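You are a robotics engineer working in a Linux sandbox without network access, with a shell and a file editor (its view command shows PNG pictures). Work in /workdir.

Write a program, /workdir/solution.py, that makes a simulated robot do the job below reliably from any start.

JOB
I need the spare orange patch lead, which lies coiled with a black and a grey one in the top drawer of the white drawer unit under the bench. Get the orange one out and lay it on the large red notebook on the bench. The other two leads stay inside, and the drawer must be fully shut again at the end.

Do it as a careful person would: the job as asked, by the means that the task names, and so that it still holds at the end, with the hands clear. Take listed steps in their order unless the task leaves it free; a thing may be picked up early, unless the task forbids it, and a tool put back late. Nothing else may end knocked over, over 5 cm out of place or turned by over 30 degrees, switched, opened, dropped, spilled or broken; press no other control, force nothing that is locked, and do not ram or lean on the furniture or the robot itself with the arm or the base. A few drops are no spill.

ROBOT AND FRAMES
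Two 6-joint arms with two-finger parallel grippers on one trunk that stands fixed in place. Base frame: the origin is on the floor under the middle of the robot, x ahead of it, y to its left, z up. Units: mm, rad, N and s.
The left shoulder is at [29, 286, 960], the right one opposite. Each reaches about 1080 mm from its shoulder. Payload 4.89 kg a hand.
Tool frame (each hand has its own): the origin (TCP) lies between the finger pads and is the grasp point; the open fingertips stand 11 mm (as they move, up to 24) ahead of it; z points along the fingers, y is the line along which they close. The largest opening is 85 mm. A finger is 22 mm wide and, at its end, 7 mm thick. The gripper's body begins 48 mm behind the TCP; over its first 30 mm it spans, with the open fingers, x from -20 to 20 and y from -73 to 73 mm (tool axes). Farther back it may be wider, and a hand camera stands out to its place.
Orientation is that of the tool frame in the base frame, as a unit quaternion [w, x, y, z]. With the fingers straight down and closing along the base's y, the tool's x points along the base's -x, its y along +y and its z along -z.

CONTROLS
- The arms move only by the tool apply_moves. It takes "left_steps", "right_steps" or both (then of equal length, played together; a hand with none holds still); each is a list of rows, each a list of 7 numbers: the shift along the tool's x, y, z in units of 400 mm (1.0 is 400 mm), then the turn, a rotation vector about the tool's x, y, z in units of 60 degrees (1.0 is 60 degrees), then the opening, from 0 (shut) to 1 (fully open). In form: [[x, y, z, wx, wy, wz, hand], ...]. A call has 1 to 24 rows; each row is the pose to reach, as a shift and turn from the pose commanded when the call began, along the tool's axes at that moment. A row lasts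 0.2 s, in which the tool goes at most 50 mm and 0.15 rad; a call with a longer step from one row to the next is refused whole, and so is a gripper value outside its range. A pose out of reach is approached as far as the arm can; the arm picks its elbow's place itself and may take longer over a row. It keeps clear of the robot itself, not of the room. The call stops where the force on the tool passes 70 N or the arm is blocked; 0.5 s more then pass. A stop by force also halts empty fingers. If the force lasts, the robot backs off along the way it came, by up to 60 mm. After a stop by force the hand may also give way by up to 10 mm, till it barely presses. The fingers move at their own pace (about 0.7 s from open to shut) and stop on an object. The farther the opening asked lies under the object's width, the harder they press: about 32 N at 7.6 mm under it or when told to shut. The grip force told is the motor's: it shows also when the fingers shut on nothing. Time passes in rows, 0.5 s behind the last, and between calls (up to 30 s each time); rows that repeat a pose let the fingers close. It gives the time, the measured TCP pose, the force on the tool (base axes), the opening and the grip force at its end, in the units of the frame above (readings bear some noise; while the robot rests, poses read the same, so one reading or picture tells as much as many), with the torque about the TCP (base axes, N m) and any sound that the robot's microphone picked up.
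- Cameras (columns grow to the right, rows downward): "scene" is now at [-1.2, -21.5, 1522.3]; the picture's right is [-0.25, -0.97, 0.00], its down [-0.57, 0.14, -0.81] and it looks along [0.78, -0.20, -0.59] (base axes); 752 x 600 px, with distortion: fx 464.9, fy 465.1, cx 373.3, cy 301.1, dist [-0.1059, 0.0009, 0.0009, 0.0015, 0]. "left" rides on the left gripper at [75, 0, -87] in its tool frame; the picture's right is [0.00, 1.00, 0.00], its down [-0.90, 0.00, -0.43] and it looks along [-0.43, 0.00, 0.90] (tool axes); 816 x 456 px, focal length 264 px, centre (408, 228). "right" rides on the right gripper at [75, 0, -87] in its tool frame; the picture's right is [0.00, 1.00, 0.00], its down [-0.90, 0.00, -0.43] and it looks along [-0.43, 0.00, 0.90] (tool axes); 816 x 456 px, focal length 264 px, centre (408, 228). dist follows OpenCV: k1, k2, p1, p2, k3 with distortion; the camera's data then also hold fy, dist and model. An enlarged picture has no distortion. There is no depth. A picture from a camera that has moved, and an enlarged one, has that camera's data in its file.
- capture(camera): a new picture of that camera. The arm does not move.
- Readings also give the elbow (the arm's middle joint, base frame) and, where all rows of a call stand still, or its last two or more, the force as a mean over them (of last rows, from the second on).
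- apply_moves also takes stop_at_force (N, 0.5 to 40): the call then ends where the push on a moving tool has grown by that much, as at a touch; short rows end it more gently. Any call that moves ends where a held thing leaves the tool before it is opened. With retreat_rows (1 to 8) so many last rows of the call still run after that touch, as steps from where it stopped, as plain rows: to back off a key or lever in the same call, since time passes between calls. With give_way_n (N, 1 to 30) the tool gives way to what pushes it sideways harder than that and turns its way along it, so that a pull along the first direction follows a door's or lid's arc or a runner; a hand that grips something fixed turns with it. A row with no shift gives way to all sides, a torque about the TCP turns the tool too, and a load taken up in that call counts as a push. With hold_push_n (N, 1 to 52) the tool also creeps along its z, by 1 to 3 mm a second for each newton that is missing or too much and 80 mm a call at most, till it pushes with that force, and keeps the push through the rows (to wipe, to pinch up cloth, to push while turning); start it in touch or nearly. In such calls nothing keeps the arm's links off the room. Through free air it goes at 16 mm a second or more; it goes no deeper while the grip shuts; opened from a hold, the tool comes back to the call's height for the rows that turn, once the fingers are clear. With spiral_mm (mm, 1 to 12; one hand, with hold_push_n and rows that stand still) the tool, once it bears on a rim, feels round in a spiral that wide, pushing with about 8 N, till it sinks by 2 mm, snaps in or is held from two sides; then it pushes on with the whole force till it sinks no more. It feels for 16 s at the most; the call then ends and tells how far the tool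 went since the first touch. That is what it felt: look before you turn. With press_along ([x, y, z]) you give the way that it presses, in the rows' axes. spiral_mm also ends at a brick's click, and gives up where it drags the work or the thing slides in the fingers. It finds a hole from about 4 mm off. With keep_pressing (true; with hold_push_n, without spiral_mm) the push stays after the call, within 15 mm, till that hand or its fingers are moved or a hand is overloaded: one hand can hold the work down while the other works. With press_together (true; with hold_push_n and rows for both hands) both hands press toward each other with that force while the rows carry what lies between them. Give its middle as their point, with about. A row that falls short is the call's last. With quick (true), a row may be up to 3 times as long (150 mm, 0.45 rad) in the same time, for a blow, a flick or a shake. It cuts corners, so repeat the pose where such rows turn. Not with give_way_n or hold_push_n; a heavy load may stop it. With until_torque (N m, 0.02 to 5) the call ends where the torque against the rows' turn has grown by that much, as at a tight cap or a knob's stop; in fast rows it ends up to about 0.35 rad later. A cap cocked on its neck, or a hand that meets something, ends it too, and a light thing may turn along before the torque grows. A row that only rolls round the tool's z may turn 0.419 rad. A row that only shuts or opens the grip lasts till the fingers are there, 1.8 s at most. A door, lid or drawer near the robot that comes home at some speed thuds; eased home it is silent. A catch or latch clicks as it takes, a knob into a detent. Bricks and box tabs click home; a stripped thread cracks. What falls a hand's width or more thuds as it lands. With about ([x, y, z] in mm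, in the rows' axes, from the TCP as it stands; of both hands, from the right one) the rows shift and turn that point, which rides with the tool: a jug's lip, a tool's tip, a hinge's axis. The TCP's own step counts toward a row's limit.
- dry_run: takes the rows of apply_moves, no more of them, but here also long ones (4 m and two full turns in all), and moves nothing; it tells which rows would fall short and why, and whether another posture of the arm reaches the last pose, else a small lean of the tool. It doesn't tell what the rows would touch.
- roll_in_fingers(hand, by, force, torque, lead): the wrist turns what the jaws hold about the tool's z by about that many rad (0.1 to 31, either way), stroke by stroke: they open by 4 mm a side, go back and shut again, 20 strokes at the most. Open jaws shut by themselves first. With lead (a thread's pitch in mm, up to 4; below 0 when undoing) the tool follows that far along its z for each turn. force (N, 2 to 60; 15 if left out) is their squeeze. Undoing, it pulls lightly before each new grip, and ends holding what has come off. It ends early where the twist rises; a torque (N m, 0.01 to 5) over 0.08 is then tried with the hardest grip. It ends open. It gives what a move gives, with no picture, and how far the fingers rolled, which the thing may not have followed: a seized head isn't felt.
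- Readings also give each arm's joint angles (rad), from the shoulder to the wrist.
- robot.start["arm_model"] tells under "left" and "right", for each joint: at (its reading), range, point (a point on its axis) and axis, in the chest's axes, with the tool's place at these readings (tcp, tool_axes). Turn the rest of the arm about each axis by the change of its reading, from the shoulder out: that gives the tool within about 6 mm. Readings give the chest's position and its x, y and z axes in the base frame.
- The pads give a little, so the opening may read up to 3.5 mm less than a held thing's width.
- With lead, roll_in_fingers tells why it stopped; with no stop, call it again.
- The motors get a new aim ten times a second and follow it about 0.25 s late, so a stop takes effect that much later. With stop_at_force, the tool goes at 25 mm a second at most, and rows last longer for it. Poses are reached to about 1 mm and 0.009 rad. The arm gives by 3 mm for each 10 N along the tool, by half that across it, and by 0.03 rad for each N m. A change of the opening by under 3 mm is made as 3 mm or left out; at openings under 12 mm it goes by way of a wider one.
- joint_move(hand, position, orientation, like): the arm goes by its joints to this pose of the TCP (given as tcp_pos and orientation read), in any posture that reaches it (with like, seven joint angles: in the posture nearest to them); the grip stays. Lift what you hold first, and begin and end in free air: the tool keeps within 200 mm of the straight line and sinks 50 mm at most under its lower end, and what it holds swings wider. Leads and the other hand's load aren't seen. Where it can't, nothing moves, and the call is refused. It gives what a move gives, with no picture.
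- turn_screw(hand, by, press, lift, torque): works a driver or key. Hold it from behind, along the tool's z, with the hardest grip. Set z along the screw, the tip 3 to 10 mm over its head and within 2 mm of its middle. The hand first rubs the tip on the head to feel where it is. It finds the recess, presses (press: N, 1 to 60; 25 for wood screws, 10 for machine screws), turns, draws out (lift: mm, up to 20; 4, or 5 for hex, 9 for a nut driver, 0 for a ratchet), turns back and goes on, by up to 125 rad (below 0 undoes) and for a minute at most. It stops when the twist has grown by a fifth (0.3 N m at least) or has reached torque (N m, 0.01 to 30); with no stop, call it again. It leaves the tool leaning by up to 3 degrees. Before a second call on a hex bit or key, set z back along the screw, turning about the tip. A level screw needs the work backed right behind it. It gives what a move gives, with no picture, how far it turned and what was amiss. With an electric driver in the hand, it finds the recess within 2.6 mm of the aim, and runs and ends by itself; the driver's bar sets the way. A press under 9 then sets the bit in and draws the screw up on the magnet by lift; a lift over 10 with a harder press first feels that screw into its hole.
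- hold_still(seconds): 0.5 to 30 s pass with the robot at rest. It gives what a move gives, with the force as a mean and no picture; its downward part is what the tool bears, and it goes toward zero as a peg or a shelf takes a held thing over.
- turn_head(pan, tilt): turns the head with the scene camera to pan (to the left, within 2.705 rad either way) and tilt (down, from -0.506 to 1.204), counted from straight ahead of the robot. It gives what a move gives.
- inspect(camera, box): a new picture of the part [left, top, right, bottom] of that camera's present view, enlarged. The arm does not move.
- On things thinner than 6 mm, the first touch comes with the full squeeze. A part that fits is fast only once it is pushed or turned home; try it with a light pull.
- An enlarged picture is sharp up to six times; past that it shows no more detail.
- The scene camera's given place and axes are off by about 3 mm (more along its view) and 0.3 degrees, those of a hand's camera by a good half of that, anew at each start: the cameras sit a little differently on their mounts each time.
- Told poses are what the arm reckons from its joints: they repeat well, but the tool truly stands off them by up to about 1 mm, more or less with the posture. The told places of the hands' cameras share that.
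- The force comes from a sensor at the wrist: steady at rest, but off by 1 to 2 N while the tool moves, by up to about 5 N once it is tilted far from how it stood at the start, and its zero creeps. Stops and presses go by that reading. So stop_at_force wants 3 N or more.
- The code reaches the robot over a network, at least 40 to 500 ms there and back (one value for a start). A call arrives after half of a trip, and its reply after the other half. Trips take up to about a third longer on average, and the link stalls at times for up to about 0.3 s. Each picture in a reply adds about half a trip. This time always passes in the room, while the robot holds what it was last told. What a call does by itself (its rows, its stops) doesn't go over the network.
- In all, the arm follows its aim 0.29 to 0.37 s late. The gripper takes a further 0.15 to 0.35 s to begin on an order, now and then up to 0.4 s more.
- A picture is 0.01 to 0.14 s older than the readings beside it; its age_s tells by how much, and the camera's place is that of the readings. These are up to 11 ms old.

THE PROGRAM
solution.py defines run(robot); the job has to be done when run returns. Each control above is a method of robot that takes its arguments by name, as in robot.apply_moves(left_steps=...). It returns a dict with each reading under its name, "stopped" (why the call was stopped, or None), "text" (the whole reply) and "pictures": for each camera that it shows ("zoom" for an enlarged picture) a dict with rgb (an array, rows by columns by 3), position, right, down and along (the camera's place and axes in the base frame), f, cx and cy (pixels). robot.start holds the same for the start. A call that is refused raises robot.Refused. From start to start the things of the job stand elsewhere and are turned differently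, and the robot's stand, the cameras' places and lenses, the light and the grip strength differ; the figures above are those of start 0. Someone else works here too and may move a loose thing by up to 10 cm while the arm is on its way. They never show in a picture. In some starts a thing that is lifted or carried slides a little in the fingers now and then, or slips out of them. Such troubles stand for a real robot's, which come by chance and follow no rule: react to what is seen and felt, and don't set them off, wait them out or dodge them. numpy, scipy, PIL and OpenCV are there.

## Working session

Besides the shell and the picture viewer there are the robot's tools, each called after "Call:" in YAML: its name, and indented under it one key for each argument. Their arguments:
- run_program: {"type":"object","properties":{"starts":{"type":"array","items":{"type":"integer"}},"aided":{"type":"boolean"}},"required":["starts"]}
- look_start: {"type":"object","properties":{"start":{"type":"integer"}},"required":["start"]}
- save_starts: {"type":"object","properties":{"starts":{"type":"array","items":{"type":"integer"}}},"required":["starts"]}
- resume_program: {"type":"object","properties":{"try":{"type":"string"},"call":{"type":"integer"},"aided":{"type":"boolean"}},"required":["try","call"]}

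Start 0 reads:
t: 0.0
left_tcp_pos: [586.1, 159.4, 969.7]
left_orientation: [0.0, 0.0, 1.0, 0.0]
left_ft_force: [0.0, 0.0, 0.0]
left_wrist_torque: [0.0, 0.0, 0.0]
left_opening: 85.3
left_gripper_force: 0.0
left_joint angles: [0.229, 0.269, 0.0, 1.717, 1.986, 1.571, 0.23]
left_elbow: [168.1, 388.1, 1370.0]
right_tcp_pos: [562.0, -335.5, 954.4]
right_orientation: [0.001, 0.0, 1.0, 0.0]
right_ft_force: [0.0, 0.0, 0.0]
right_wrist_torque: [0.0, 0.0, 0.0]
right_opening: 85.3
right_gripper_force: 0.1
right_joint angles: [-0.099, 0.108, 0.0, 1.958, 2.068, 1.569, -0.099]
right_elbow: [106.1, -418.0, 1383.2]
chest position: [-0.0, -0.0, 960.0]
chest axes: [[1.0, 0.0, 0.0], [0.0, 1.0, 0.0], [0.0, 0.0, 1.0]]
head pan, tilt: [-0.248, 0.628]
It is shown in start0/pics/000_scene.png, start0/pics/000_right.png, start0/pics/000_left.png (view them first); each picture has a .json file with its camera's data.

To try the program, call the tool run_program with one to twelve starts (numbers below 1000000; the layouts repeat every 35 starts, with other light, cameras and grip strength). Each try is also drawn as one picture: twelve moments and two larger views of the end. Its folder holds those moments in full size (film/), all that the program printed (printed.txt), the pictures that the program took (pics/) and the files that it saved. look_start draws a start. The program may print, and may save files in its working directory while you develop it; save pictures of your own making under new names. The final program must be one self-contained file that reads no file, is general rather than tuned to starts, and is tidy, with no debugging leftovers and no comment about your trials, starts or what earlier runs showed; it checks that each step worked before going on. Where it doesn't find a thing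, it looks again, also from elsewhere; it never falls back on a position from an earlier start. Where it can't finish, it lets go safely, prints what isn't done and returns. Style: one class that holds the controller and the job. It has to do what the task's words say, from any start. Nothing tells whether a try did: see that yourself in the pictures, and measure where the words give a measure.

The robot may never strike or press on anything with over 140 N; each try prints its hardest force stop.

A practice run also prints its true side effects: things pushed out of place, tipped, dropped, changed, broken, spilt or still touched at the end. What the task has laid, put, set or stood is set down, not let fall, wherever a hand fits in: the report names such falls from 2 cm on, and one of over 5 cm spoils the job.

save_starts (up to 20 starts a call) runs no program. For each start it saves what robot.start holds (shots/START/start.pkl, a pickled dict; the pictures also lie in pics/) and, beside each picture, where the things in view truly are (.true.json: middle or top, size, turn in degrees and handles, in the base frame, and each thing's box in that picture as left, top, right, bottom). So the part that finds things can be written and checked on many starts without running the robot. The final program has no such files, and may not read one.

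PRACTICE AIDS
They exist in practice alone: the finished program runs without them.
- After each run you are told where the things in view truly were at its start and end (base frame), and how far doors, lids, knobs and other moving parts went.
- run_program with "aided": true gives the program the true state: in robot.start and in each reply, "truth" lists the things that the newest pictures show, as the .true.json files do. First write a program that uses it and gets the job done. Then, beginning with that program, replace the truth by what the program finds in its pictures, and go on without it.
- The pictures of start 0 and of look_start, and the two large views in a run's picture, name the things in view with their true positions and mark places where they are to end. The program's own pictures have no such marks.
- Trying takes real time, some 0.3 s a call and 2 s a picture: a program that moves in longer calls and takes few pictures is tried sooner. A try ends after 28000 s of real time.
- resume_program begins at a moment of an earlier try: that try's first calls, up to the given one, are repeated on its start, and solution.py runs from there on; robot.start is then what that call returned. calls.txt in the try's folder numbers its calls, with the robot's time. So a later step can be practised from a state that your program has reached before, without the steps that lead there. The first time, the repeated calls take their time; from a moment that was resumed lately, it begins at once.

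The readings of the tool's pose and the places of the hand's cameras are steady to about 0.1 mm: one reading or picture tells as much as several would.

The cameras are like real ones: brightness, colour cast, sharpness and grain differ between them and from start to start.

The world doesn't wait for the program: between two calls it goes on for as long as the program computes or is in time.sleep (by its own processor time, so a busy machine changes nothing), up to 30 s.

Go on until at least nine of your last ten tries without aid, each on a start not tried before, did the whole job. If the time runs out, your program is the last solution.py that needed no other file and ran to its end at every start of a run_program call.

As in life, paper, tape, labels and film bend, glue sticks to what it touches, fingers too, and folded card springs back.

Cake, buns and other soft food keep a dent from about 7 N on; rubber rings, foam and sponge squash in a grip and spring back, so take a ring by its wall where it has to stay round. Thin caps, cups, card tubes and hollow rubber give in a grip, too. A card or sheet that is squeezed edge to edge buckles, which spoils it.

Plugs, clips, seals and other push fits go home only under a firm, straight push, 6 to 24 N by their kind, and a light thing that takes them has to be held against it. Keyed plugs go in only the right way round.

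```bash
cd /workdir && ls -laR . | head -50 && cat start0/pics/*.json; nproc; free -g; python3 -c "import cv2,scipy,numpy;print(cv2.__version__,scipy.__version__,numpy.__version__)"; python3 --version
```

```text
.:
total 16
drwxr-xr-x  4 agent agent 4096 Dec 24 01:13 .
drwxr-xr-x 22 root  root  4096 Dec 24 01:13 ..
drwxr-xr-x  2 agent agent 4096 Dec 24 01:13 pics
drwxr-xr-x  3 agent agent 4096 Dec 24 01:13 start0

./pics:
total 8
drwxr-xr-x 2 agent agent 4096 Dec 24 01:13 .
drwxr-xr-x 4 agent agent 4096 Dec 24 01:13 ..

./start0:
total 12
drwxr-xr-x 3 agent agent 4096 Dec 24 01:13 .
drwxr-xr-x 4 agent agent 4096 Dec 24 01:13 ..
drwxr-xr-x 2 agent agent 4096 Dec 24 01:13 pics

./start0/pics:
total 1476
drwxr-xr-x 2 agent agent   4096 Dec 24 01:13 .
drwxr-xr-x 3 agent agent   4096 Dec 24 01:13 ..
-rw-r--r-- 1 agent agent    194 Jan  1  1970 000_left.json
-rw-r--r-- 1 agent agent 504202 Jan  1  1970 000_left.png
-rw-r--r-- 1 agent agent    194 Jan  1  1970 000_right.json
-rw-r--r-- 1 agent agent 386349 Jan  1  1970 000_right.png
-rw-r--r-- 1 agent agent    274 Jan  1  1970 000_scene.json
-rw-r--r-- 1 agent agent 590995 Jan  1  1970 000_scene.png
{"position": [511.2, 158.8, 1056.4], "right": [-0.0003, 1.0, -0.0006], "down": [0.9031, 0.0005, 0.4294], "along": [0.4294, -0.0004, -0.9031], "f": 263.7, "cx": 408.0, "cy": 228.0, "age_s": 0.03}{"position": [486.9, -335.8, 1042.3], "right": [0.0012, 1.0, 0.0012], "down": [0.9025, -0.0016, 0.4307], "along": [0.4307, 0.0005, -0.9025], "f": 263.7, "cx": 408.0, "cy": 228.0, "age_s": 0.022}{"position": [-1.2, -21.5, 1522.3], "right": [-0.2458, -0.9693, 0.0], "down": [-0.5702, 0.1446, -0.8087], "along": [0.7839, -0.1987, -0.5883], "f": 464.9, "cx": 373.3, "cy": 301.1, "fy": 465.1, "dist": [-0.1059, 0.0009, 0.0009, 0.0015, 0], "model": "radial",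 "age_s": 0.032}2
               total        used        free      shared  buff/cache   available
Mem:               3           0           3           0           0           3
Swap:              0           0           0
4.12.0 1.16.1 2.3.5
Python 3.13.15
```

View /workdir/start0/pics/000_scene.png

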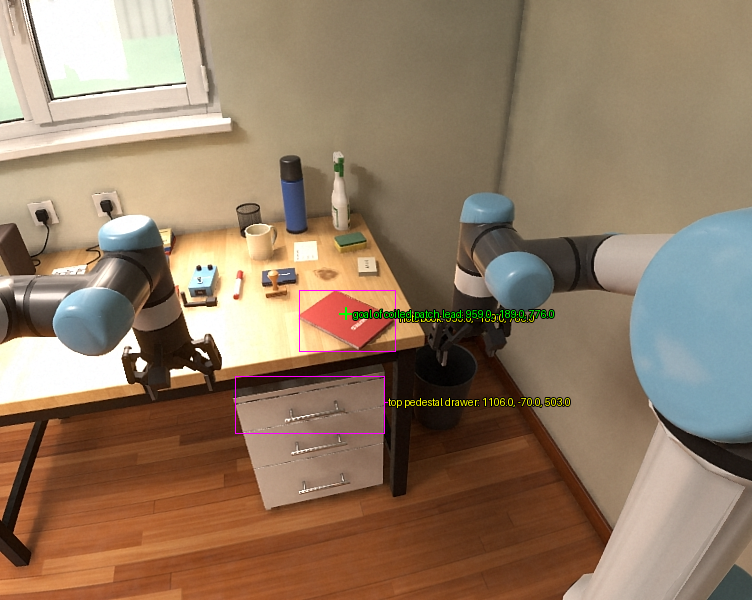

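View /workdir/start0/pics/000_right.png

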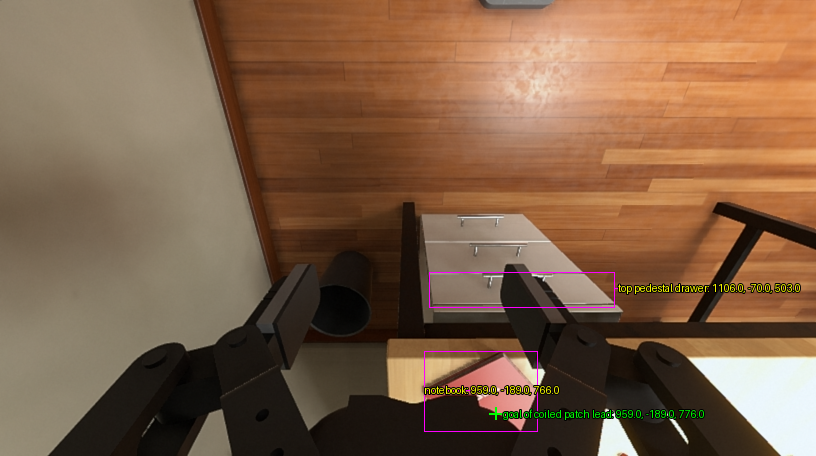

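View /workdir/start0/pics/000_left.png

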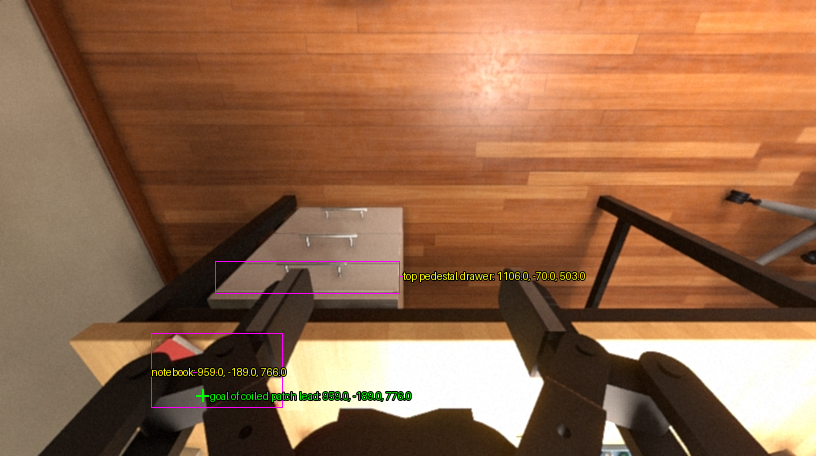

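Call:
save_starts:
  starts: [0,1,2,3,4,5,6,7,8,9,10,11,12,13,14,15,16,17,18,19]

```text
shots/0: start.pkl, pics/000_scene.true.json, pics/000_right.true.json, pics/000_left.true.json
shots/1: start.pkl, pics/000_scene.true.json, pics/000_right.true.json, pics/000_left.true.json
shots/2: start.pkl, pics/000_scene.true.json, pics/000_right.true.json, pics/000_left.true.json
shots/3: start.pkl, pics/000_scene.true.json, pics/000_right.true.json, pics/000_left.true.json
shots/4: start.pkl, pics/000_scene.true.json, pics/000_right.true.json, pics/000_left.true.json
shots/5: start.pkl, pics/000_scene.true.json, pics/000_right.true.json, pics/000_left.true.json
shots/6: start.pkl, pics/000_scene.true.json, pics/000_right.true.json, pics/000_left.true.json
shots/7: start.pkl, pics/000_scene.true.json, pics/000_right.true.json, pics/000_left.true.json
shots/8: start.pkl, pics/000_scene.true.json, pics/000_right.true.json, pics/000_left.true.json
shots/9: start.pkl, pics/000_scene.true.json, pics/000_right.true.json, pics/000_left.true.json
shots/10: start.pkl, pics/000_scene.true.json, pics/000_right.true.json, pics/000_left.true.json
shots/11: start.pkl, pics/000_scene.true.json, pics/000_right.true.json, pics/000_left.true.json
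shots/12: start.pkl, pics/000_scene.true.json, pics/000_right.true.json, pics/000_left.true.json
shots/13: start.pkl, pics/000_scene.true.json, pics/000_right.true.json, pics/000_left.true.json
shots/14: start.pkl, pics/000_scene.true.json, pics/000_right.true.json, pics/000_left.true.json
shots/15: start.pkl, pics/000_scene.true.json, pics/000_right.true.json, pics/000_left.true.json
shots/16: start.pkl, pics/000_scene.true.json, pics/000_right.true.json, pics/000_left.true.json
shots/17: start.pkl, pics/000_scene.true.json, pics/000_right.true.json, pics/000_left.true.json
shots/18: start.pkl, pics/000_scene.true.json, pics/000_right.true.json, pics/000_left.true.json
shots/19: start.pkl, pics/000_scene.true.json, pics/000_right.true.json, pics/000_left.true.json
```

```bash
cd /workdir && ls shots/0 shots/0/pics; cat shots/0/pics/*.true.json; python3 -c "
import pickle,pprint
s=pickle.load(open('shots/0/start.pkl','rb'))
for k,v in s.items():
    if k=='pictures':
        for c,p in v.items(): print(c,{a:(b if a!='rgb' else b.shape) for a,b in p.items()})
    else: print(repr(k)); pprint.pprint(v,width=200)
"
```

```text
shots/0:
pics
start.pkl

shots/0/pics:
000_left.json
000_left.png
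000_left.true.json
000_right.json
000_right.png
000_right.true.json
000_scene.json
000_scene.png
000_scene.true.json
{"time_s": 0.0, "things": [{"name": "notebook", "centre": [959.0, -189.0, 766.0], "size": [155.0, 210.0, 13.0], "yaw": 128.0, "tilt": 0, "foot_top_z": [760.0, 773.0], "box": [151, 333, 282, 407]}, {"name": "top pedestal drawer", "centre": [1106.0, -70.0, 503.0], "handles": [[865.0, -70.0, 516.0]], "moves": "slides", "axis": [-1.0, 0.0, 0.0], "now": 0.0, "shut_open": [0.0, 455.0], "box": [215, 261, 399, 293]}]}{"time_s": 0.0, "things": [{"name": "notebook", "centre": [959.0, -189.0, 766.0], "size": [155.0, 210.0, 13.0], "yaw": 128.0, "tilt": 0, "foot_top_z": [760.0, 773.0], "box": [424, 351, 537, 431]}, {"name": "top pedestal drawer", "centre": [1106.0, -70.0, 503.0], "handles": [[865.0, -70.0, 516.0]], "moves": "slides", "axis": [-1.0, 0.0, 0.0], "now": 0.0, "shut_open": [0.0, 455.0], "box": [429, 272, 614, 307]}]}{"time_s": 0.0, "things": [{"name": "notebook", "centre": [959.0, -189.0, 766.0], "size": [155.0, 210.0, 13.0], "yaw": 128.0, "tilt": 0, "foot_top_z": [760.0, 773.0], "box": [299, 290, 395, 351]}, {"name": "top pedestal drawer", "centre": [1106.0, -70.0, 503.0], "handles": [[865.0, -70.0, 516.0]], "moves": "slides", "axis": [-1.0, 0.0, 0.0], "now": 0.0, "shut_open": [0.0, 455.0], "box": [235, 376, 384, 433]}]}'stopped'
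None
'text'
('t: 0.0\n'
 'left_tcp_pos: [586.1, 159.4, 969.7]\n'
 'left_orientation: [0.0, 0.0, 1.0, 0.0]\n'
 'left_ft_force: [0.0, 0.0, 0.0]\n'
 'left_wrist_torque: [0.0, 0.0, 0.0]\n'
 'left_opening: 85.3\n'
 'left_gripper_force: 0.0\n'
 'left_joint angles: [0.229, 0.269, 0.0, 1.717, 1.986, 1.571, 0.23]\n'
 'left_elbow: [168.1, 388.1, 1370.0]\n'
 'right_tcp_pos: [562.0, -335.5, 954.4]\n'
 'right_orientation: [0.001, 0.0, 1.0, 0.0]\n'
 'right_ft_force: [0.0, 0.0, 0.0]\n'
 'right_wrist_torque: [0.0, 0.0, 0.0]\n'
 'right_opening: 85.3\n'
 'right_gripper_force: 0.1\n'
 'right_joint angles: [-0.099, 0.108, 0.0, 1.958, 2.068, 1.569, -0.099]\n'
 'right_elbow: [106.1, -418.0, 1383.2]\n'
 'chest position: [-0.0, -0.0, 960.0]\n'
 'chest axes: [[1.0, 0.0, 0.0], [0.0, 1.0, 0.0], [0.0, 0.0, 1.0]]\n'
 'head pan, tilt: [-0.248, 0.628]')
't'
0.0
'left_tcp_pos'
[586.1, 159.4, 969.7]
'left_orientation'
[0.0, 0.0, 1.0, 0.0]
'left_ft_force'
[0.0, 0.0, 0.0]
'left_wrist_torque'
[0.0, 0.0, 0.0]
'left_opening'
85.3
'left_gripper_force'
0.0
'left_joint angles'
[0.229, 0.269, 0.0, 1.717, 1.986, 1.571, 0.23]
'left_elbow'
[168.1, 388.1, 1370.0]
'right_tcp_pos'
[562.0, -335.5, 954.4]
'right_orientation'
[0.001, 0.0, 1.0, 0.0]
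'right_ft_force'
[0.0, 0.0, 0.0]
'right_wrist_torque'
[0.0, 0.0, 0.0]
'right_opening'
85.3
'right_gripper_force'
0.1
'right_joint angles'
[-0.099, 0.108, 0.0, 1.958, 2.068, 1.569, -0.099]
'right_elbow'
[106.1, -418.0, 1383.2]
'chest position'
[-0.0, -0.0, 960.0]
'chest axes'
[[1.0, 0.0, 0.0], [0.0, 1.0, 0.0], [0.0, 0.0, 1.0]]
'head pan, tilt'
[-0.248, 0.628]
scene {'position': array([-1.2000e+00, -2.1500e+01,  1.5223e+03]), 'right': array([-0.2458, -0.9693,  0.    ]), 'down': array([-0.5702,  0.1446, -0.8087]), 'along': array([ 0.7839, -0.1987, -0.5883]), 'f': 464.9, 'cx': 373.3, 'cy': 301.1, 'fy': 465.1, 'dist': array([-0.1059,  0.0009,  0.0009,  0.0015,  0.    ]), 'model': 'radial', 'age_s': 0.032, 'rgb': (600, 752, 3)}
right {'position': array([ 486.9, -335.8, 1042.3]), 'right': array([0.0012, 1.    , 0.0012]), 'down': array([ 0.9025, -0.0016,  0.4307]), 'along': array([ 4.307e-01,  5.000e-04, -9.025e-01]), 'f': 263.7, 'cx': 408.0, 'cy': 228.0, 'age_s': 0.022, 'rgb': (456, 816, 3)}
left {'position': array([ 511.2,  158.8, 1056.4]), 'right': array([-3.e-04,  1.e+00, -6.e-04]), 'down': array([9.031e-01, 5.000e-04, 4.294e-01]), 'along': array([ 4.294e-01, -4.000e-04, -9.031e-01]), 'f': 263.7, 'cx': 408.0, 'cy': 228.0, 'age_s': 0.03, 'rgb': (456, 816, 3)}
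'arm_model'
{'left': {'at': [0.22951, 0.26843, 0.0, 1.71705, 1.98566, 1.56992, 0.23021],
          'axis': [[0.0, 0.0, -1.0], [0.2275, 0.9738, 0.0], [0.0, 0.0, 0.0], [0.2275, 0.9738, 0.0], [-0.2275, -0.9738, 0.0], [0.9738, -0.2275, 0.0], [0.0001, 0.0008, 1.0]],
          'point': [[60.0, 420.0, 0.0], [28.6, 285.6, 0.0], [28.6, 285.6, 0.0], [168.2, 387.5, 409.8], [517.5, 305.9, 251.8], [488.6, 182.3, 251.8], [586.0, 159.4, 151.8]],
          'range': [[-2.96706, 2.96706], [-1.65806, 1.95477], [0.0, 0.0], [0.03491, 2.86234], [-1.15192, 4.76475], [-2.96706, 2.96706], [-3.05433, 3.05433]],
          'slides': [False, False, False, False, False, False, False],
          'tcp': [586.0, 159.3, 9.8],
          'tool_axes': [[-1.0, -0.0007, 0.0001], [-0.0007, 1.0, -0.0008], [-0.0001, -0.0008, -1.0]]},
 'right': {'at': [-0.10001, 0.10821, 0.0, 1.95774, 2.06734, 1.56992, -0.09948],
           'axis': [[0.0, 0.0, 1.0], [0.0998, 0.995, 0.0], [0.0, 0.0, 0.0], [0.0998, 0.995, 0.0], [-0.0998, -0.995, 0.0], [-0.995, 0.0998, -0.0014], [0.0014, 0.0008, -1.0]],
           'point': [[60.0, -420.0, 0.0], [73.8, -282.7, 0.0], [73.8, -282.7, 0.0], [106.4, -417.6, 422.5], [449.6, -452.0, 236.2], [462.3, -325.7, 236.2], [561.9, -335.6, 136.4]],
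           'range': [[-2.96706, 2.96706], [-1.65806, 1.95477], [0.0, 0.0], [0.03491, 2.86234], [-1.15192, 4.76475], [-2.96706, 2.96706], [-3.05433, 3.05433]],
           'slides': [False, False, False, False, False, False, False],
           'tcp': [562.1, -335.5, -5.7],
           'tool_axes': [[-1.0, 0.0005, -0.0014], [0.0005, 1.0, 0.0008], [0.0014, 0.0008, -1.0]]}}
```

```bash
cd /workdir && mkdir -p tmp && cat > mont.py <<'E'
import cv2,numpy as np,sys
def mont(ims,cols,scale=1.0,labels=None):
    ims=[cv2.imread(i) if isinstance(i,str) else i for i in ims]
    ims=[cv2.resize(i,None,fx=scale,fy=scale,interpolation=cv2.INTER_AREA if scale<1 else cv2.INTER_CUBIC) for i in ims]
    h=max(i.shape[0] for i in ims);w=max(i.shape[1] for i in ims)
    rows=(len(ims)+cols-1)//cols
    o=np.zeros((rows*h,cols*w,3),np.uint8)
    for k,i in enumerate(ims):
        r,c=divmod(k,cols)
        if i.ndim==2:i=cv2.cvtColor(i,cv2.COLOR_GRAY2BGR)
        o[r*h:r*h+i.shape[0],c*w:c*w+i.shape[1]]=i
        if labels is not None: cv2.putText(o,str(labels[k]),(c*w+5,r*h+20),0,0.6,(255,0,255),2)
    return o
if __name__=='__main__':
    out,cols,scale=sys.argv[1],int(sys.argv[2]),float(sys.argv[3])
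    fs=sys.argv[4:]
    cv2.imwrite(out,mont(fs,cols,scale,[f.replace('/pics','').replace('.png','')[-24:] for f in fs]))
E
python3 mont.py tmp/a.jpg 4 0.62 $(for i in 0 1 2 3 4 5 6 7 8 9 10 11; do echo shots/$i/pics/000_scene.png; done)
python3 mont.py tmp/b.jpg 4 0.62 $(for i in 12 13 14 15 16 17 18 19; do echo shots/$i/pics/000_scene.png; done)
```

```text
(no output)
```

View /workdir/tmp/a.jpg

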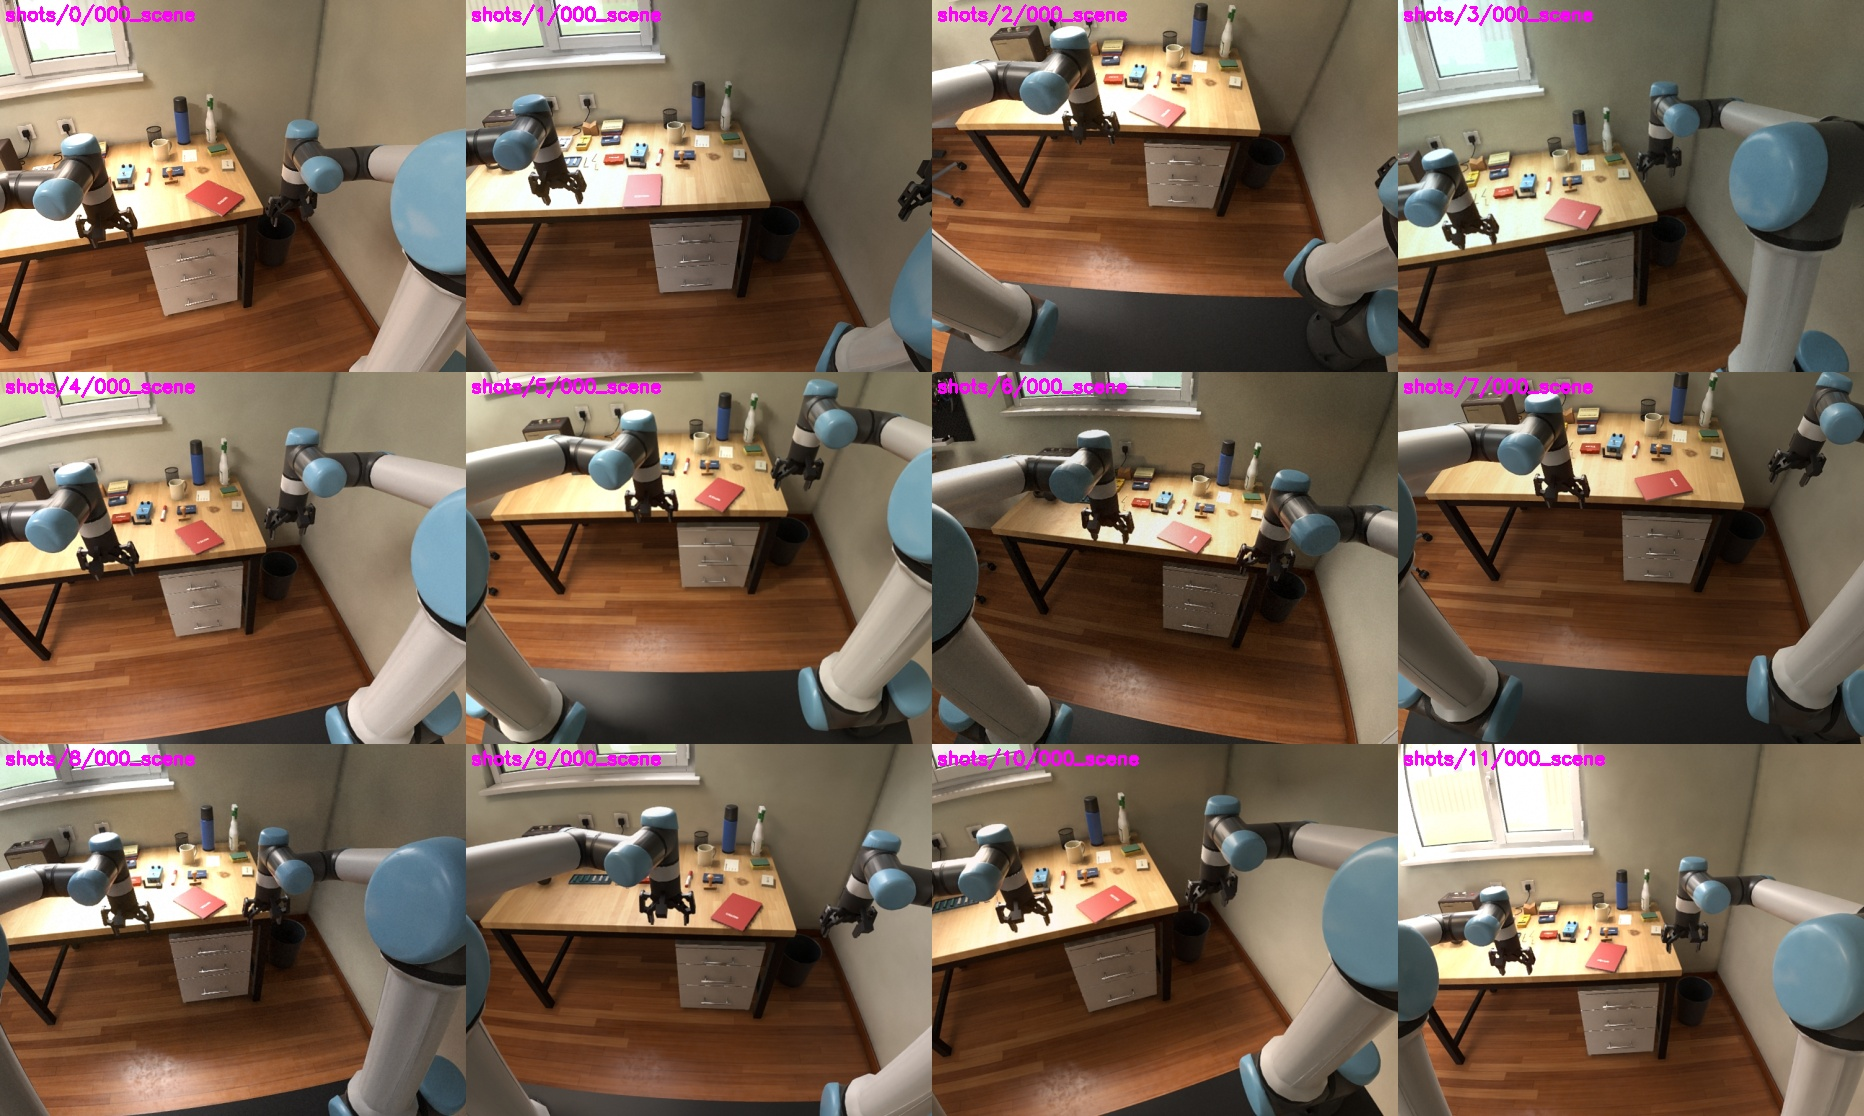

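View /workdir/tmp/b.jpg

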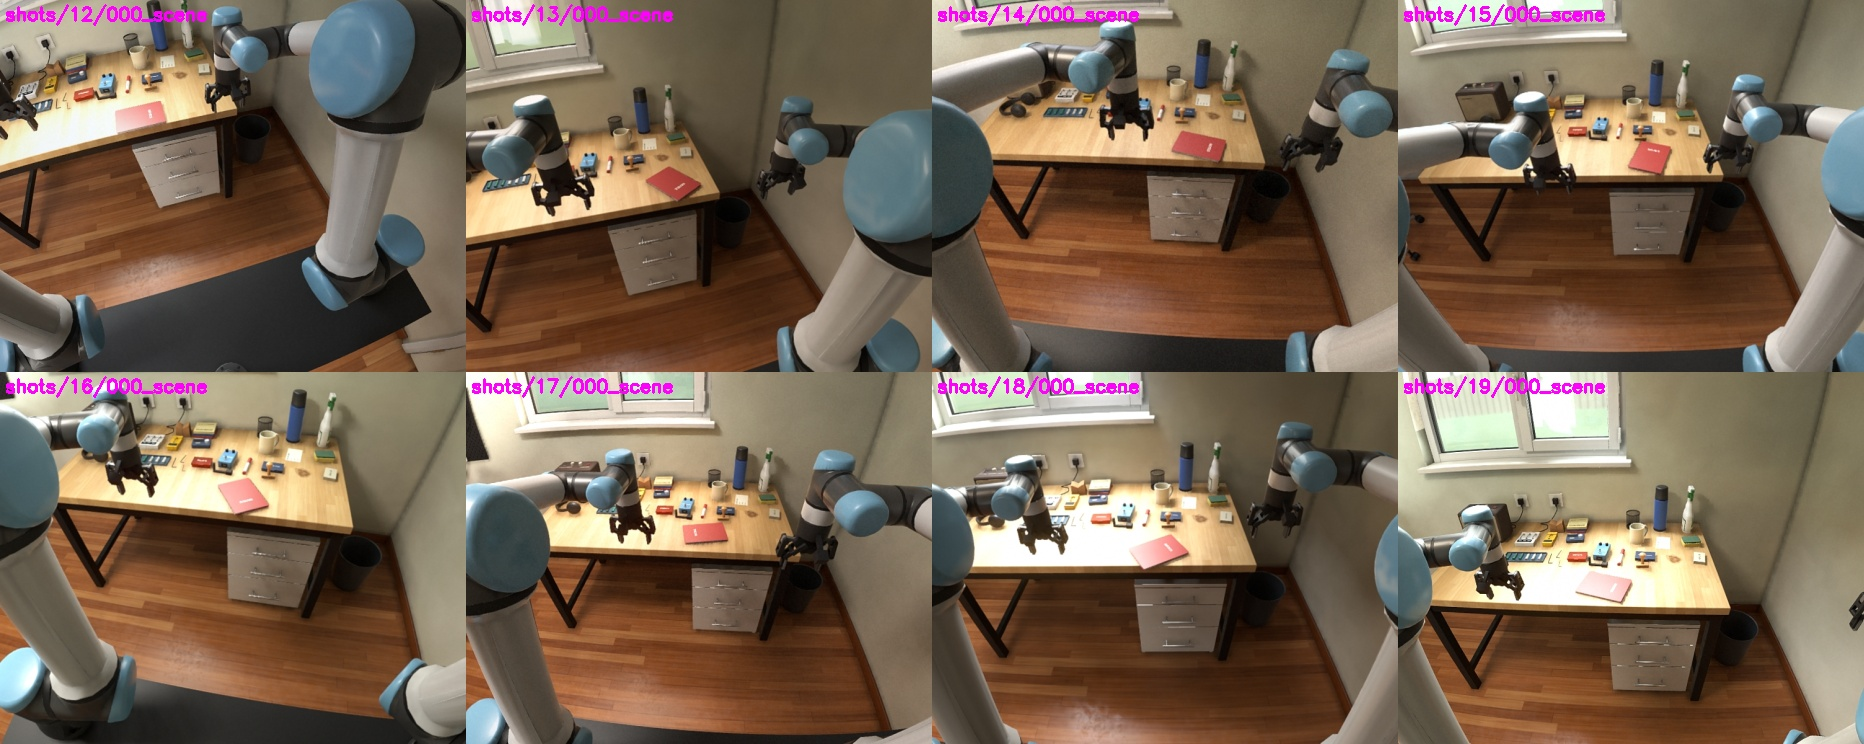

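```bash
cd /workdir && python3 -c "
import pickle,json
for i in range(20):
    s=pickle.load(open(f'shots/{i}/start.pkl','rb'))
    t=json.load(open(f'shots/{i}/pics/000_scene.true.json'))['things']
    d={x['name']:x for x in t}
    n=d['notebook'];w=d['top pedestal drawer']
    print(i,n['centre'],n['size'],n['yaw'],n['foot_top_z'],'|',w['centre'],w['handles'],w['axis'],w['now'],w['shut_open'],[k for k in d if k not in('notebook','top pedestal drawer')])
for i in range(20):
    s=pickle.load(open(f'shots/{i}/start.pkl','rb'))
    p=s['pictures']['scene']
    print(i,s['left_tcp_pos'],s['right_tcp_pos'],s['left_orientation'],s['chest position'],s['head pan, tilt'],p['position'],p['f'],p['dist'][0],s['pictures']['left']['f'],s['pictures']['right']['f'],p['rgb'].shape,s['pictures']['left']['rgb'].shape)
"
```

```text
0 [959.0, -189.0, 766.0] [155.0, 210.0, 13.0] 128.0 [760.0, 773.0] | [1106.0, -70.0, 503.0] [[865.0, -70.0, 516.0]] [-1.0, 0.0, 0.0] 0.0 [0.0, 455.0] []
1 [942.0, 149.0, 766.0] [155.0, 210.0, 13.0] 90.0 [760.0, 773.0] | [1106.0, -70.0, 503.0] [[865.0, -70.0, 516.0]] [-1.0, 0.0, 0.0] 0.0 [0.0, 455.0] []
2 [947.0, 74.0, 766.0] [155.0, 210.0, 13.0] 150.0 [760.0, 773.0] | [1106.0, -70.0, 503.0] [[865.0, -70.0, 516.0]] [-1.0, 0.0, 0.0] 0.0 [0.0, 455.0] []
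3 [899.0, -12.0, 766.0] [155.0, 210.0, 13.0] 147.0 [760.0, 773.0] | [1056.0, -70.0, 503.0] [[815.0, -70.0, 516.0]] [-1.0, 0.0, 0.0] 0.0 [0.0, 455.0] []
4 [964.0, -28.0, 766.0] [155.0, 210.0, 13.0] 115.0 [760.0, 773.0] | [1106.0, -20.0, 503.0] [[865.0, -20.0, 516.0]] [-1.0, 0.0, 0.0] 0.0 [0.0, 455.0] []
5 [951.0, -122.0, 766.0] [155.0, 210.0, 13.0] 56.0 [760.0, 773.0] | [1106.0, -120.0, 503.0] [[865.0, -120.0, 516.0]] [-1.0, 0.0, 0.0] 0.0 [0.0, 455.0] []
6 [944.0, 95.0, 766.0] [155.0, 210.0, 13.0] 157.0 [760.0, 773.0] | [1106.0, -20.0, 503.0] [[865.0, -20.0, 516.0]] [-1.0, 0.0, 0.0] 0.0 [0.0, 455.0] []
7 [931.0, -85.0, 766.0] [155.0, 210.0, 13.0] -159.0 [760.0, 773.0] | [1106.0, -120.0, 503.0] [[865.0, -120.0, 516.0]] [-1.0, 0.0, 0.0] 0.0 [0.0, 455.0] []
8 [1011.0, -26.0, 766.0] [155.0, 210.0, 13.0] 130.0 [760.0, 773.0] | [1156.0, -70.0, 503.0] [[915.0, -70.0, 516.0]] [-1.0, 0.0, 0.0] 0.0 [0.0, 455.0] []
9 [901.0, -135.0, 766.0] [155.0, 210.0, 13.0] 60.0 [760.0, 773.0] | [1056.0, -70.0, 503.0] [[815.0, -70.0, 516.0]] [-1.0, 0.0, 0.0] 0.0 [0.0, 455.0] []
10 [951.0, -76.0, 766.0] [155.0, 210.0, 13.0] -154.0 [760.0, 773.0] | [1106.0, -70.0, 503.0] [[865.0, -70.0, 516.0]] [-1.0, 0.0, 0.0] 0.0 [0.0, 455.0] []
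11 [1018.0, 29.0, 766.0] [155.0, 210.0, 13.0] 71.0 [760.0, 773.0] | [1156.0, -20.0, 503.0] [[915.0, -20.0, 516.0]] [-1.0, 0.0, 0.0] 0.0 [0.0, 455.0] []
12 [923.0, 104.0, 766.0] [155.0, 210.0, 13.0] -179.0 [760.0, 773.0] | [1106.0, -20.0, 503.0] [[865.0, -20.0, 516.0]] [-1.0, 0.0, 0.0] 0.0 [0.0, 455.0] []
13 [962.0, -187.0, 766.0] [155.0, 210.0, 13.0] 123.0 [760.0, 773.0] | [1106.0, -70.0, 503.0] [[865.0, -70.0, 516.0]] [-1.0, 0.0, 0.0] 0.0 [0.0, 455.0] []
14 [938.0, -95.0, 766.0] [155.0, 210.0, 13.0] 164.0 [760.0, 773.0] | [1106.0, -70.0, 503.0] [[865.0, -70.0, 516.0]] [-1.0, 0.0, 0.0] 0.0 [0.0, 455.0] []
15 [971.0, -103.0, 766.0] [155.0, 210.0, 13.0] -109.0 [760.0, 773.0] | [1106.0, -120.0, 503.0] [[865.0, -120.0, 516.0]] [-1.0, 0.0, 0.0] 0.0 [0.0, 455.0] []
16 [963.0, 130.0, 766.0] [155.0, 210.0, 13.0] 121.0 [760.0, 773.0] | [1106.0, -20.0, 503.0] [[865.0, -20.0, 516.0]] [-1.0, 0.0, 0.0] 0.0 [0.0, 455.0] []
17 [1033.0, 29.0, 766.0] [155.0, 210.0, 13.0] 11.0 [760.0, 773.0] | [1156.0, -120.0, 503.0] [[915.0, -120.0, 516.0]] [-1.0, 0.0, 0.0] 0.0 [0.0, 455.0] []
18 [934.0, 29.0, 766.0] [155.0, 210.0, 13.0] -151.0 [760.0, 773.0] | [1106.0, -70.0, 503.0] [[865.0, -70.0, 516.0]] [-1.0, 0.0, 0.0] 0.0 [0.0, 455.0] []
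19 [917.0, 151.0, 766.0] [155.0, 210.0, 13.0] 164.0 [760.0, 773.0] | [1056.0, -70.0, 503.0] [[815.0, -70.0, 516.0]] [-1.0, 0.0, 0.0] 0.0 [0.0, 455.0] []
0 [586.1, 159.4, 969.7] [562.0, -335.5, 954.4] [0.0, 0.0, 1.0, 0.0] [-0.0, -0.0, 960.0] [-0.248, 0.628] [-1.2000e+00 -2.1500e+01  1.5223e+03] 464.9 -0.1059 263.7 263.7 (600, 752, 3) (456, 816, 3)
1 [618.2, 327.7, 1000.2] [412.9, -562.8, 1083.4] [0.0, 0.001, 1.0, 0.0] [0.2, 0.2, 960.0] [-0.065, 0.668] [-1.0000e-01 -5.6000e+00  1.5188e+03] 462.2 -0.1059 263.7 263.7 (600, 752, 3) (456, 816, 3)
2 [516.7, 217.6, 985.0] [399.0, -590.2, 989.6] [0.0, 0.0, 1.0, 0.0] [-0.1, 0.3, 959.9] [0.049, 0.939] [ -12.8    3.6 1497.2] 424.9 -0.1059 263.7 263.7 (600, 752, 3) (456, 816, 3)
3 [602.5, 277.9, 960.9] [673.8, -304.7, 1051.0] [0.001, 0.0, 1.0, 0.0] [-0.0, -0.1, 959.8] [-0.264, 0.618] [-1.2000e+00 -2.2800e+01  1.5233e+03] 422.8 -0.1059 263.7 263.7 (600, 752, 3) (456, 816, 3)
4 [517.6, 215.4, 1016.0] [579.7, -282.1, 1035.7] [0.0, 0.0, 1.0, 0.0] [-0.0, -0.1, 959.9] [-0.175, 0.749] [  -4.3  -14.3 1512. ] 419.6 -0.1059 263.7 263.7 (600, 752, 3) (456, 816, 3)
5 [548.2, 118.1, 990.7] [637.7, -302.1, 1037.4] [0.0, -0.001, 1.0, 0.0] [-0.1, -0.1, 959.9] [-0.01, 0.904] [-1.0700e+01 -7.0000e-01  1.4998e+03] 412.4 -0.1059 263.7 263.7 (600, 752, 3) (456, 816, 3)
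6 [554.7, 279.9, 1033.3] [537.4, -158.3, 982.5] [0.0, 0.001, 1.0, 0.0] [-0.0, 0.1, 959.9] [0.183, 0.752] [  -4.6   15.1 1511.7] 423.6 -0.1059 263.7 263.7 (600, 752, 3) (456, 816, 3)
7 [563.9, 218.5, 974.0] [642.9, -416.0, 1030.2] [0.001, 0.0, 1.0, 0.0] [-0.1, -0.0, 960.1] [0.054, 0.93] [ -12.3    3.9 1497.8] 442.8 -0.1059 263.7 263.7 (600, 752, 3) (456, 816, 3)
8 [630.1, 192.9, 963.2] [620.4, -221.9, 950.7] [-0.001, -0.001, 1.0, 0.0] [-0.2, 0.0, 960.0] [-0.152, 0.745] [  -3.9  -12.5 1512.4] 432.0 -0.1059 263.7 263.7 (600, 752, 3) (456, 816, 3)
9 [551.0, 103.9, 1014.9] [553.2, -385.3, 982.7] [0.001, 0.0, 1.0, 0.0] [0.1, 0.0, 960.0] [0.04, 0.761] [  -3.6    3.3 1511. ] 435.7 -0.1059 263.7 263.7 (600, 752, 3) (456, 816, 3)
10 [666.2, 165.8, 964.3] [540.4, -339.1, 1006.1] [0.0, 0.0, 1.0, 0.0] [0.1, 0.0, 960.0] [-0.312, 0.778] [  -8.3  -25.  1509.6] 452.8 -0.1059 263.7 263.7 (600, 752, 3) (456, 816, 3)
11 [677.9, 332.5, 972.6] [668.7, -231.6, 1045.4] [0.0, 0.0, 1.0, 0.0] [0.2, 0.1, 960.0] [-0.068, 0.548] [   3.6   -6.1 1529.4] 412.2 -0.1059 263.7 263.7 (600, 752, 3) (456, 816, 3)
12 [612.9, 394.2, 1058.9] [641.8, -216.1, 951.4] [0.0, 0.0, 1.0, 0.0] [-0.3, 0.0, 959.9] [-0.305, 0.97] [ -17.8  -21.6 1494.9] 413.4 -0.1059 263.7 263.7 (600, 752, 3) (456, 816, 3)
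13 [582.4, 158.4, 1035.9] [545.0, -439.4, 981.8] [0.001, 0.0, 1.0, 0.0] [0.0, 0.0, 960.0] [-0.276, 0.67] [  -3.2  -23.5 1518.7] 440.7 -0.1059 263.7 263.7 (600, 752, 3) (456, 816, 3)
14 [616.1, 142.0, 1041.8] [529.4, -330.2, 1031.9] [0.0, 0.0, 1.0, 0.0] [-0.2, 0.0, 959.9] [0.066, 0.815] [  -6.3    5.3 1506.6] 435.1 -0.1059 263.7 263.7 (600, 752, 3) (456, 816, 3)
15 [561.0, 223.8, 956.6] [639.7, -309.0, 969.9] [0.0, 0.0, 1.0, 0.0] [0.0, -0.1, 960.2] [-0.007, 0.768] [-3.9000e+00 -5.0000e-01  1.5105e+03] 425.2 -0.1059 263.7 263.7 (600, 752, 3) (456, 816, 3)
16 [620.5, 407.0, 1002.4] [413.8, -568.8, 968.4] [0.0, 0.0, 1.0, 0.0] [0.1, 0.1, 960.1] [0.162, 0.867] [  -9.7   12.6 1502.6] 458.2 -0.1059 263.7 263.7 (600, 752, 3) (456, 816, 3)
17 [669.0, 254.6, 991.8] [505.0, -243.1, 1057.2] [0.0, 0.0, 1.0, 0.0] [-0.1, -0.1, 960.0] [0.065, 0.724] [  -2.2    5.4 1514.1] 415.5 -0.1059 263.7 263.7 (600, 752, 3) (456, 816, 3)
18 [688.0, 370.3, 969.8] [653.9, -297.6, 1053.7] [0.001, 0.0, 1.0, 0.0] [0.0, 0.1, 960.0] [0.002, 0.707] [-1.3000e+00  2.0000e-01  1.5155e+03] 461.5 -0.1059 263.7 263.7 (600, 752, 3) (456, 816, 3)
19 [624.3, 428.6, 958.9] [422.6, -556.9, 1065.1] [0.0, 0.0, 1.0, 0.0] [0.1, 0.1, 959.9] [0.035, 0.593] [   2.6    3.1 1525.4] 440.0 -0.1059 263.7 263.7 (600, 752, 3) (456, 816, 3)
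```

```bash
cd /workdir && cat > geo.py <<'E'
import numpy as np, cv2, pickle, json
from scipy.spatial.transform import Rotation as Rot
def K(p): return np.array([[p['f'],0,p['cx']],[0,p.get('fy',p['f']),p['cy']],[0,0,1.]])
def A(p): return np.array([p['right'],p['down'],p['along']],float)
def rays(p,uv):
    uv=np.asarray(uv,float).reshape(-1,1,2)
    n=cv2.undistortPointsIter(uv,K(p),np.asarray(p.get('dist',np.zeros(5)),float),None,None,(3,30,1e-8)).reshape(-1,2)
    return np.c_[n,np.ones(len(n))]@A(p)
def onplane(p,uv,ax,val):
    r=rays(p,uv);o=np.asarray(p['position'],float)
    return o+r*((val-o[ax])/r[:,ax])[:,None]
def proj(p,P):
    c=(np.asarray(P,float).reshape(-1,3)-p['position'])@A(p).T
    uv,_=cv2.projectPoints(c,np.zeros(3),np.zeros(3),K(p),np.asarray(p.get('dist',np.zeros(5)),float))
    return uv.reshape(-1,2)
def start(i): return pickle.load(open(f'/workdir/shots/{i}/start.pkl','rb'))
def truth(i): return {x['name']:x for x in json.load(open(f'/workdir/shots/{i}/pics/000_scene.true.json'))['things']}
def load(f):
    p=json.load(open(f.replace('.png','.json')))
    for k in('position','right','down','along','dist'):
        if k in p:p[k]=np.array(p[k],float)
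    p['rgb']=cv2.imread(f)[:,:,::-1].copy()
    return p
def tri(obs):
    M=np.zeros((3,3));b=np.zeros(3)
    for p,uv in obs:
        r=rays(p,uv)[0];r/=np.linalg.norm(r);Q=np.eye(3)-np.outer(r,r);M+=Q;b+=Q@p['position']
    return np.linalg.solve(M,b)
E
python3 -c "
from geo import *
np.set_printoptions(suppress=True,precision=1)
s=start(0);P=s['pictures']
print(onplane(P['scene'],[[423,335],[0,403],[358,213]],2,760))
print(onplane(P['scene'],[[266,508],[382,486],[610,535],[490,360]],2,0))
print('unit top left',tri([(P['scene'],[234,395]),(P['right'],[620,310]),(P['left'],[403,299])]))
print('unit bot left',tri([(P['scene'],[265,507]),(P['right'],[522,214]),(P['left'],[402,208])]))
print('unit bot right',tri([(P['scene'],[382,485]),(P['right'],[422,214]),(P['left'],[298,208])]))
s=start(12);P=s['pictures']
print(onplane(P['scene'],np.array([[100,300],[300,255],[430,311],[400,245]])/.62,2,797))
im=start(0)['pictures']['scene']['rgb'][330:530,210:430,::-1]
cv2.imwrite('tmp/a.png',cv2.resize(im,None,fx=4,fy=4,interpolation=cv2.INTER_CUBIC))
"
```

```text
[[ 842.  -365.2  760. ]
 [ 840.9  653.8  760. ]
 [1579.1 -362.1  760. ]]
[[ 922.7  134.2    0. ]
 [ 911.9 -285.1    0. ]
 [ 517.1 -983.9    0. ]
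 [1427.8 -957.9    0. ]]
unit top left [913.3 141.3 587.3]
unit bot left [902.9 133.4  40. ]
unit bot right [ 890.1 -280.    59.7]
[[ 197.   275.9  797. ]
 [ 156.9 -279.7  797. ]
 [-108.6 -552.4  797. ]
 [  84.6 -583.1  797. ]]
```

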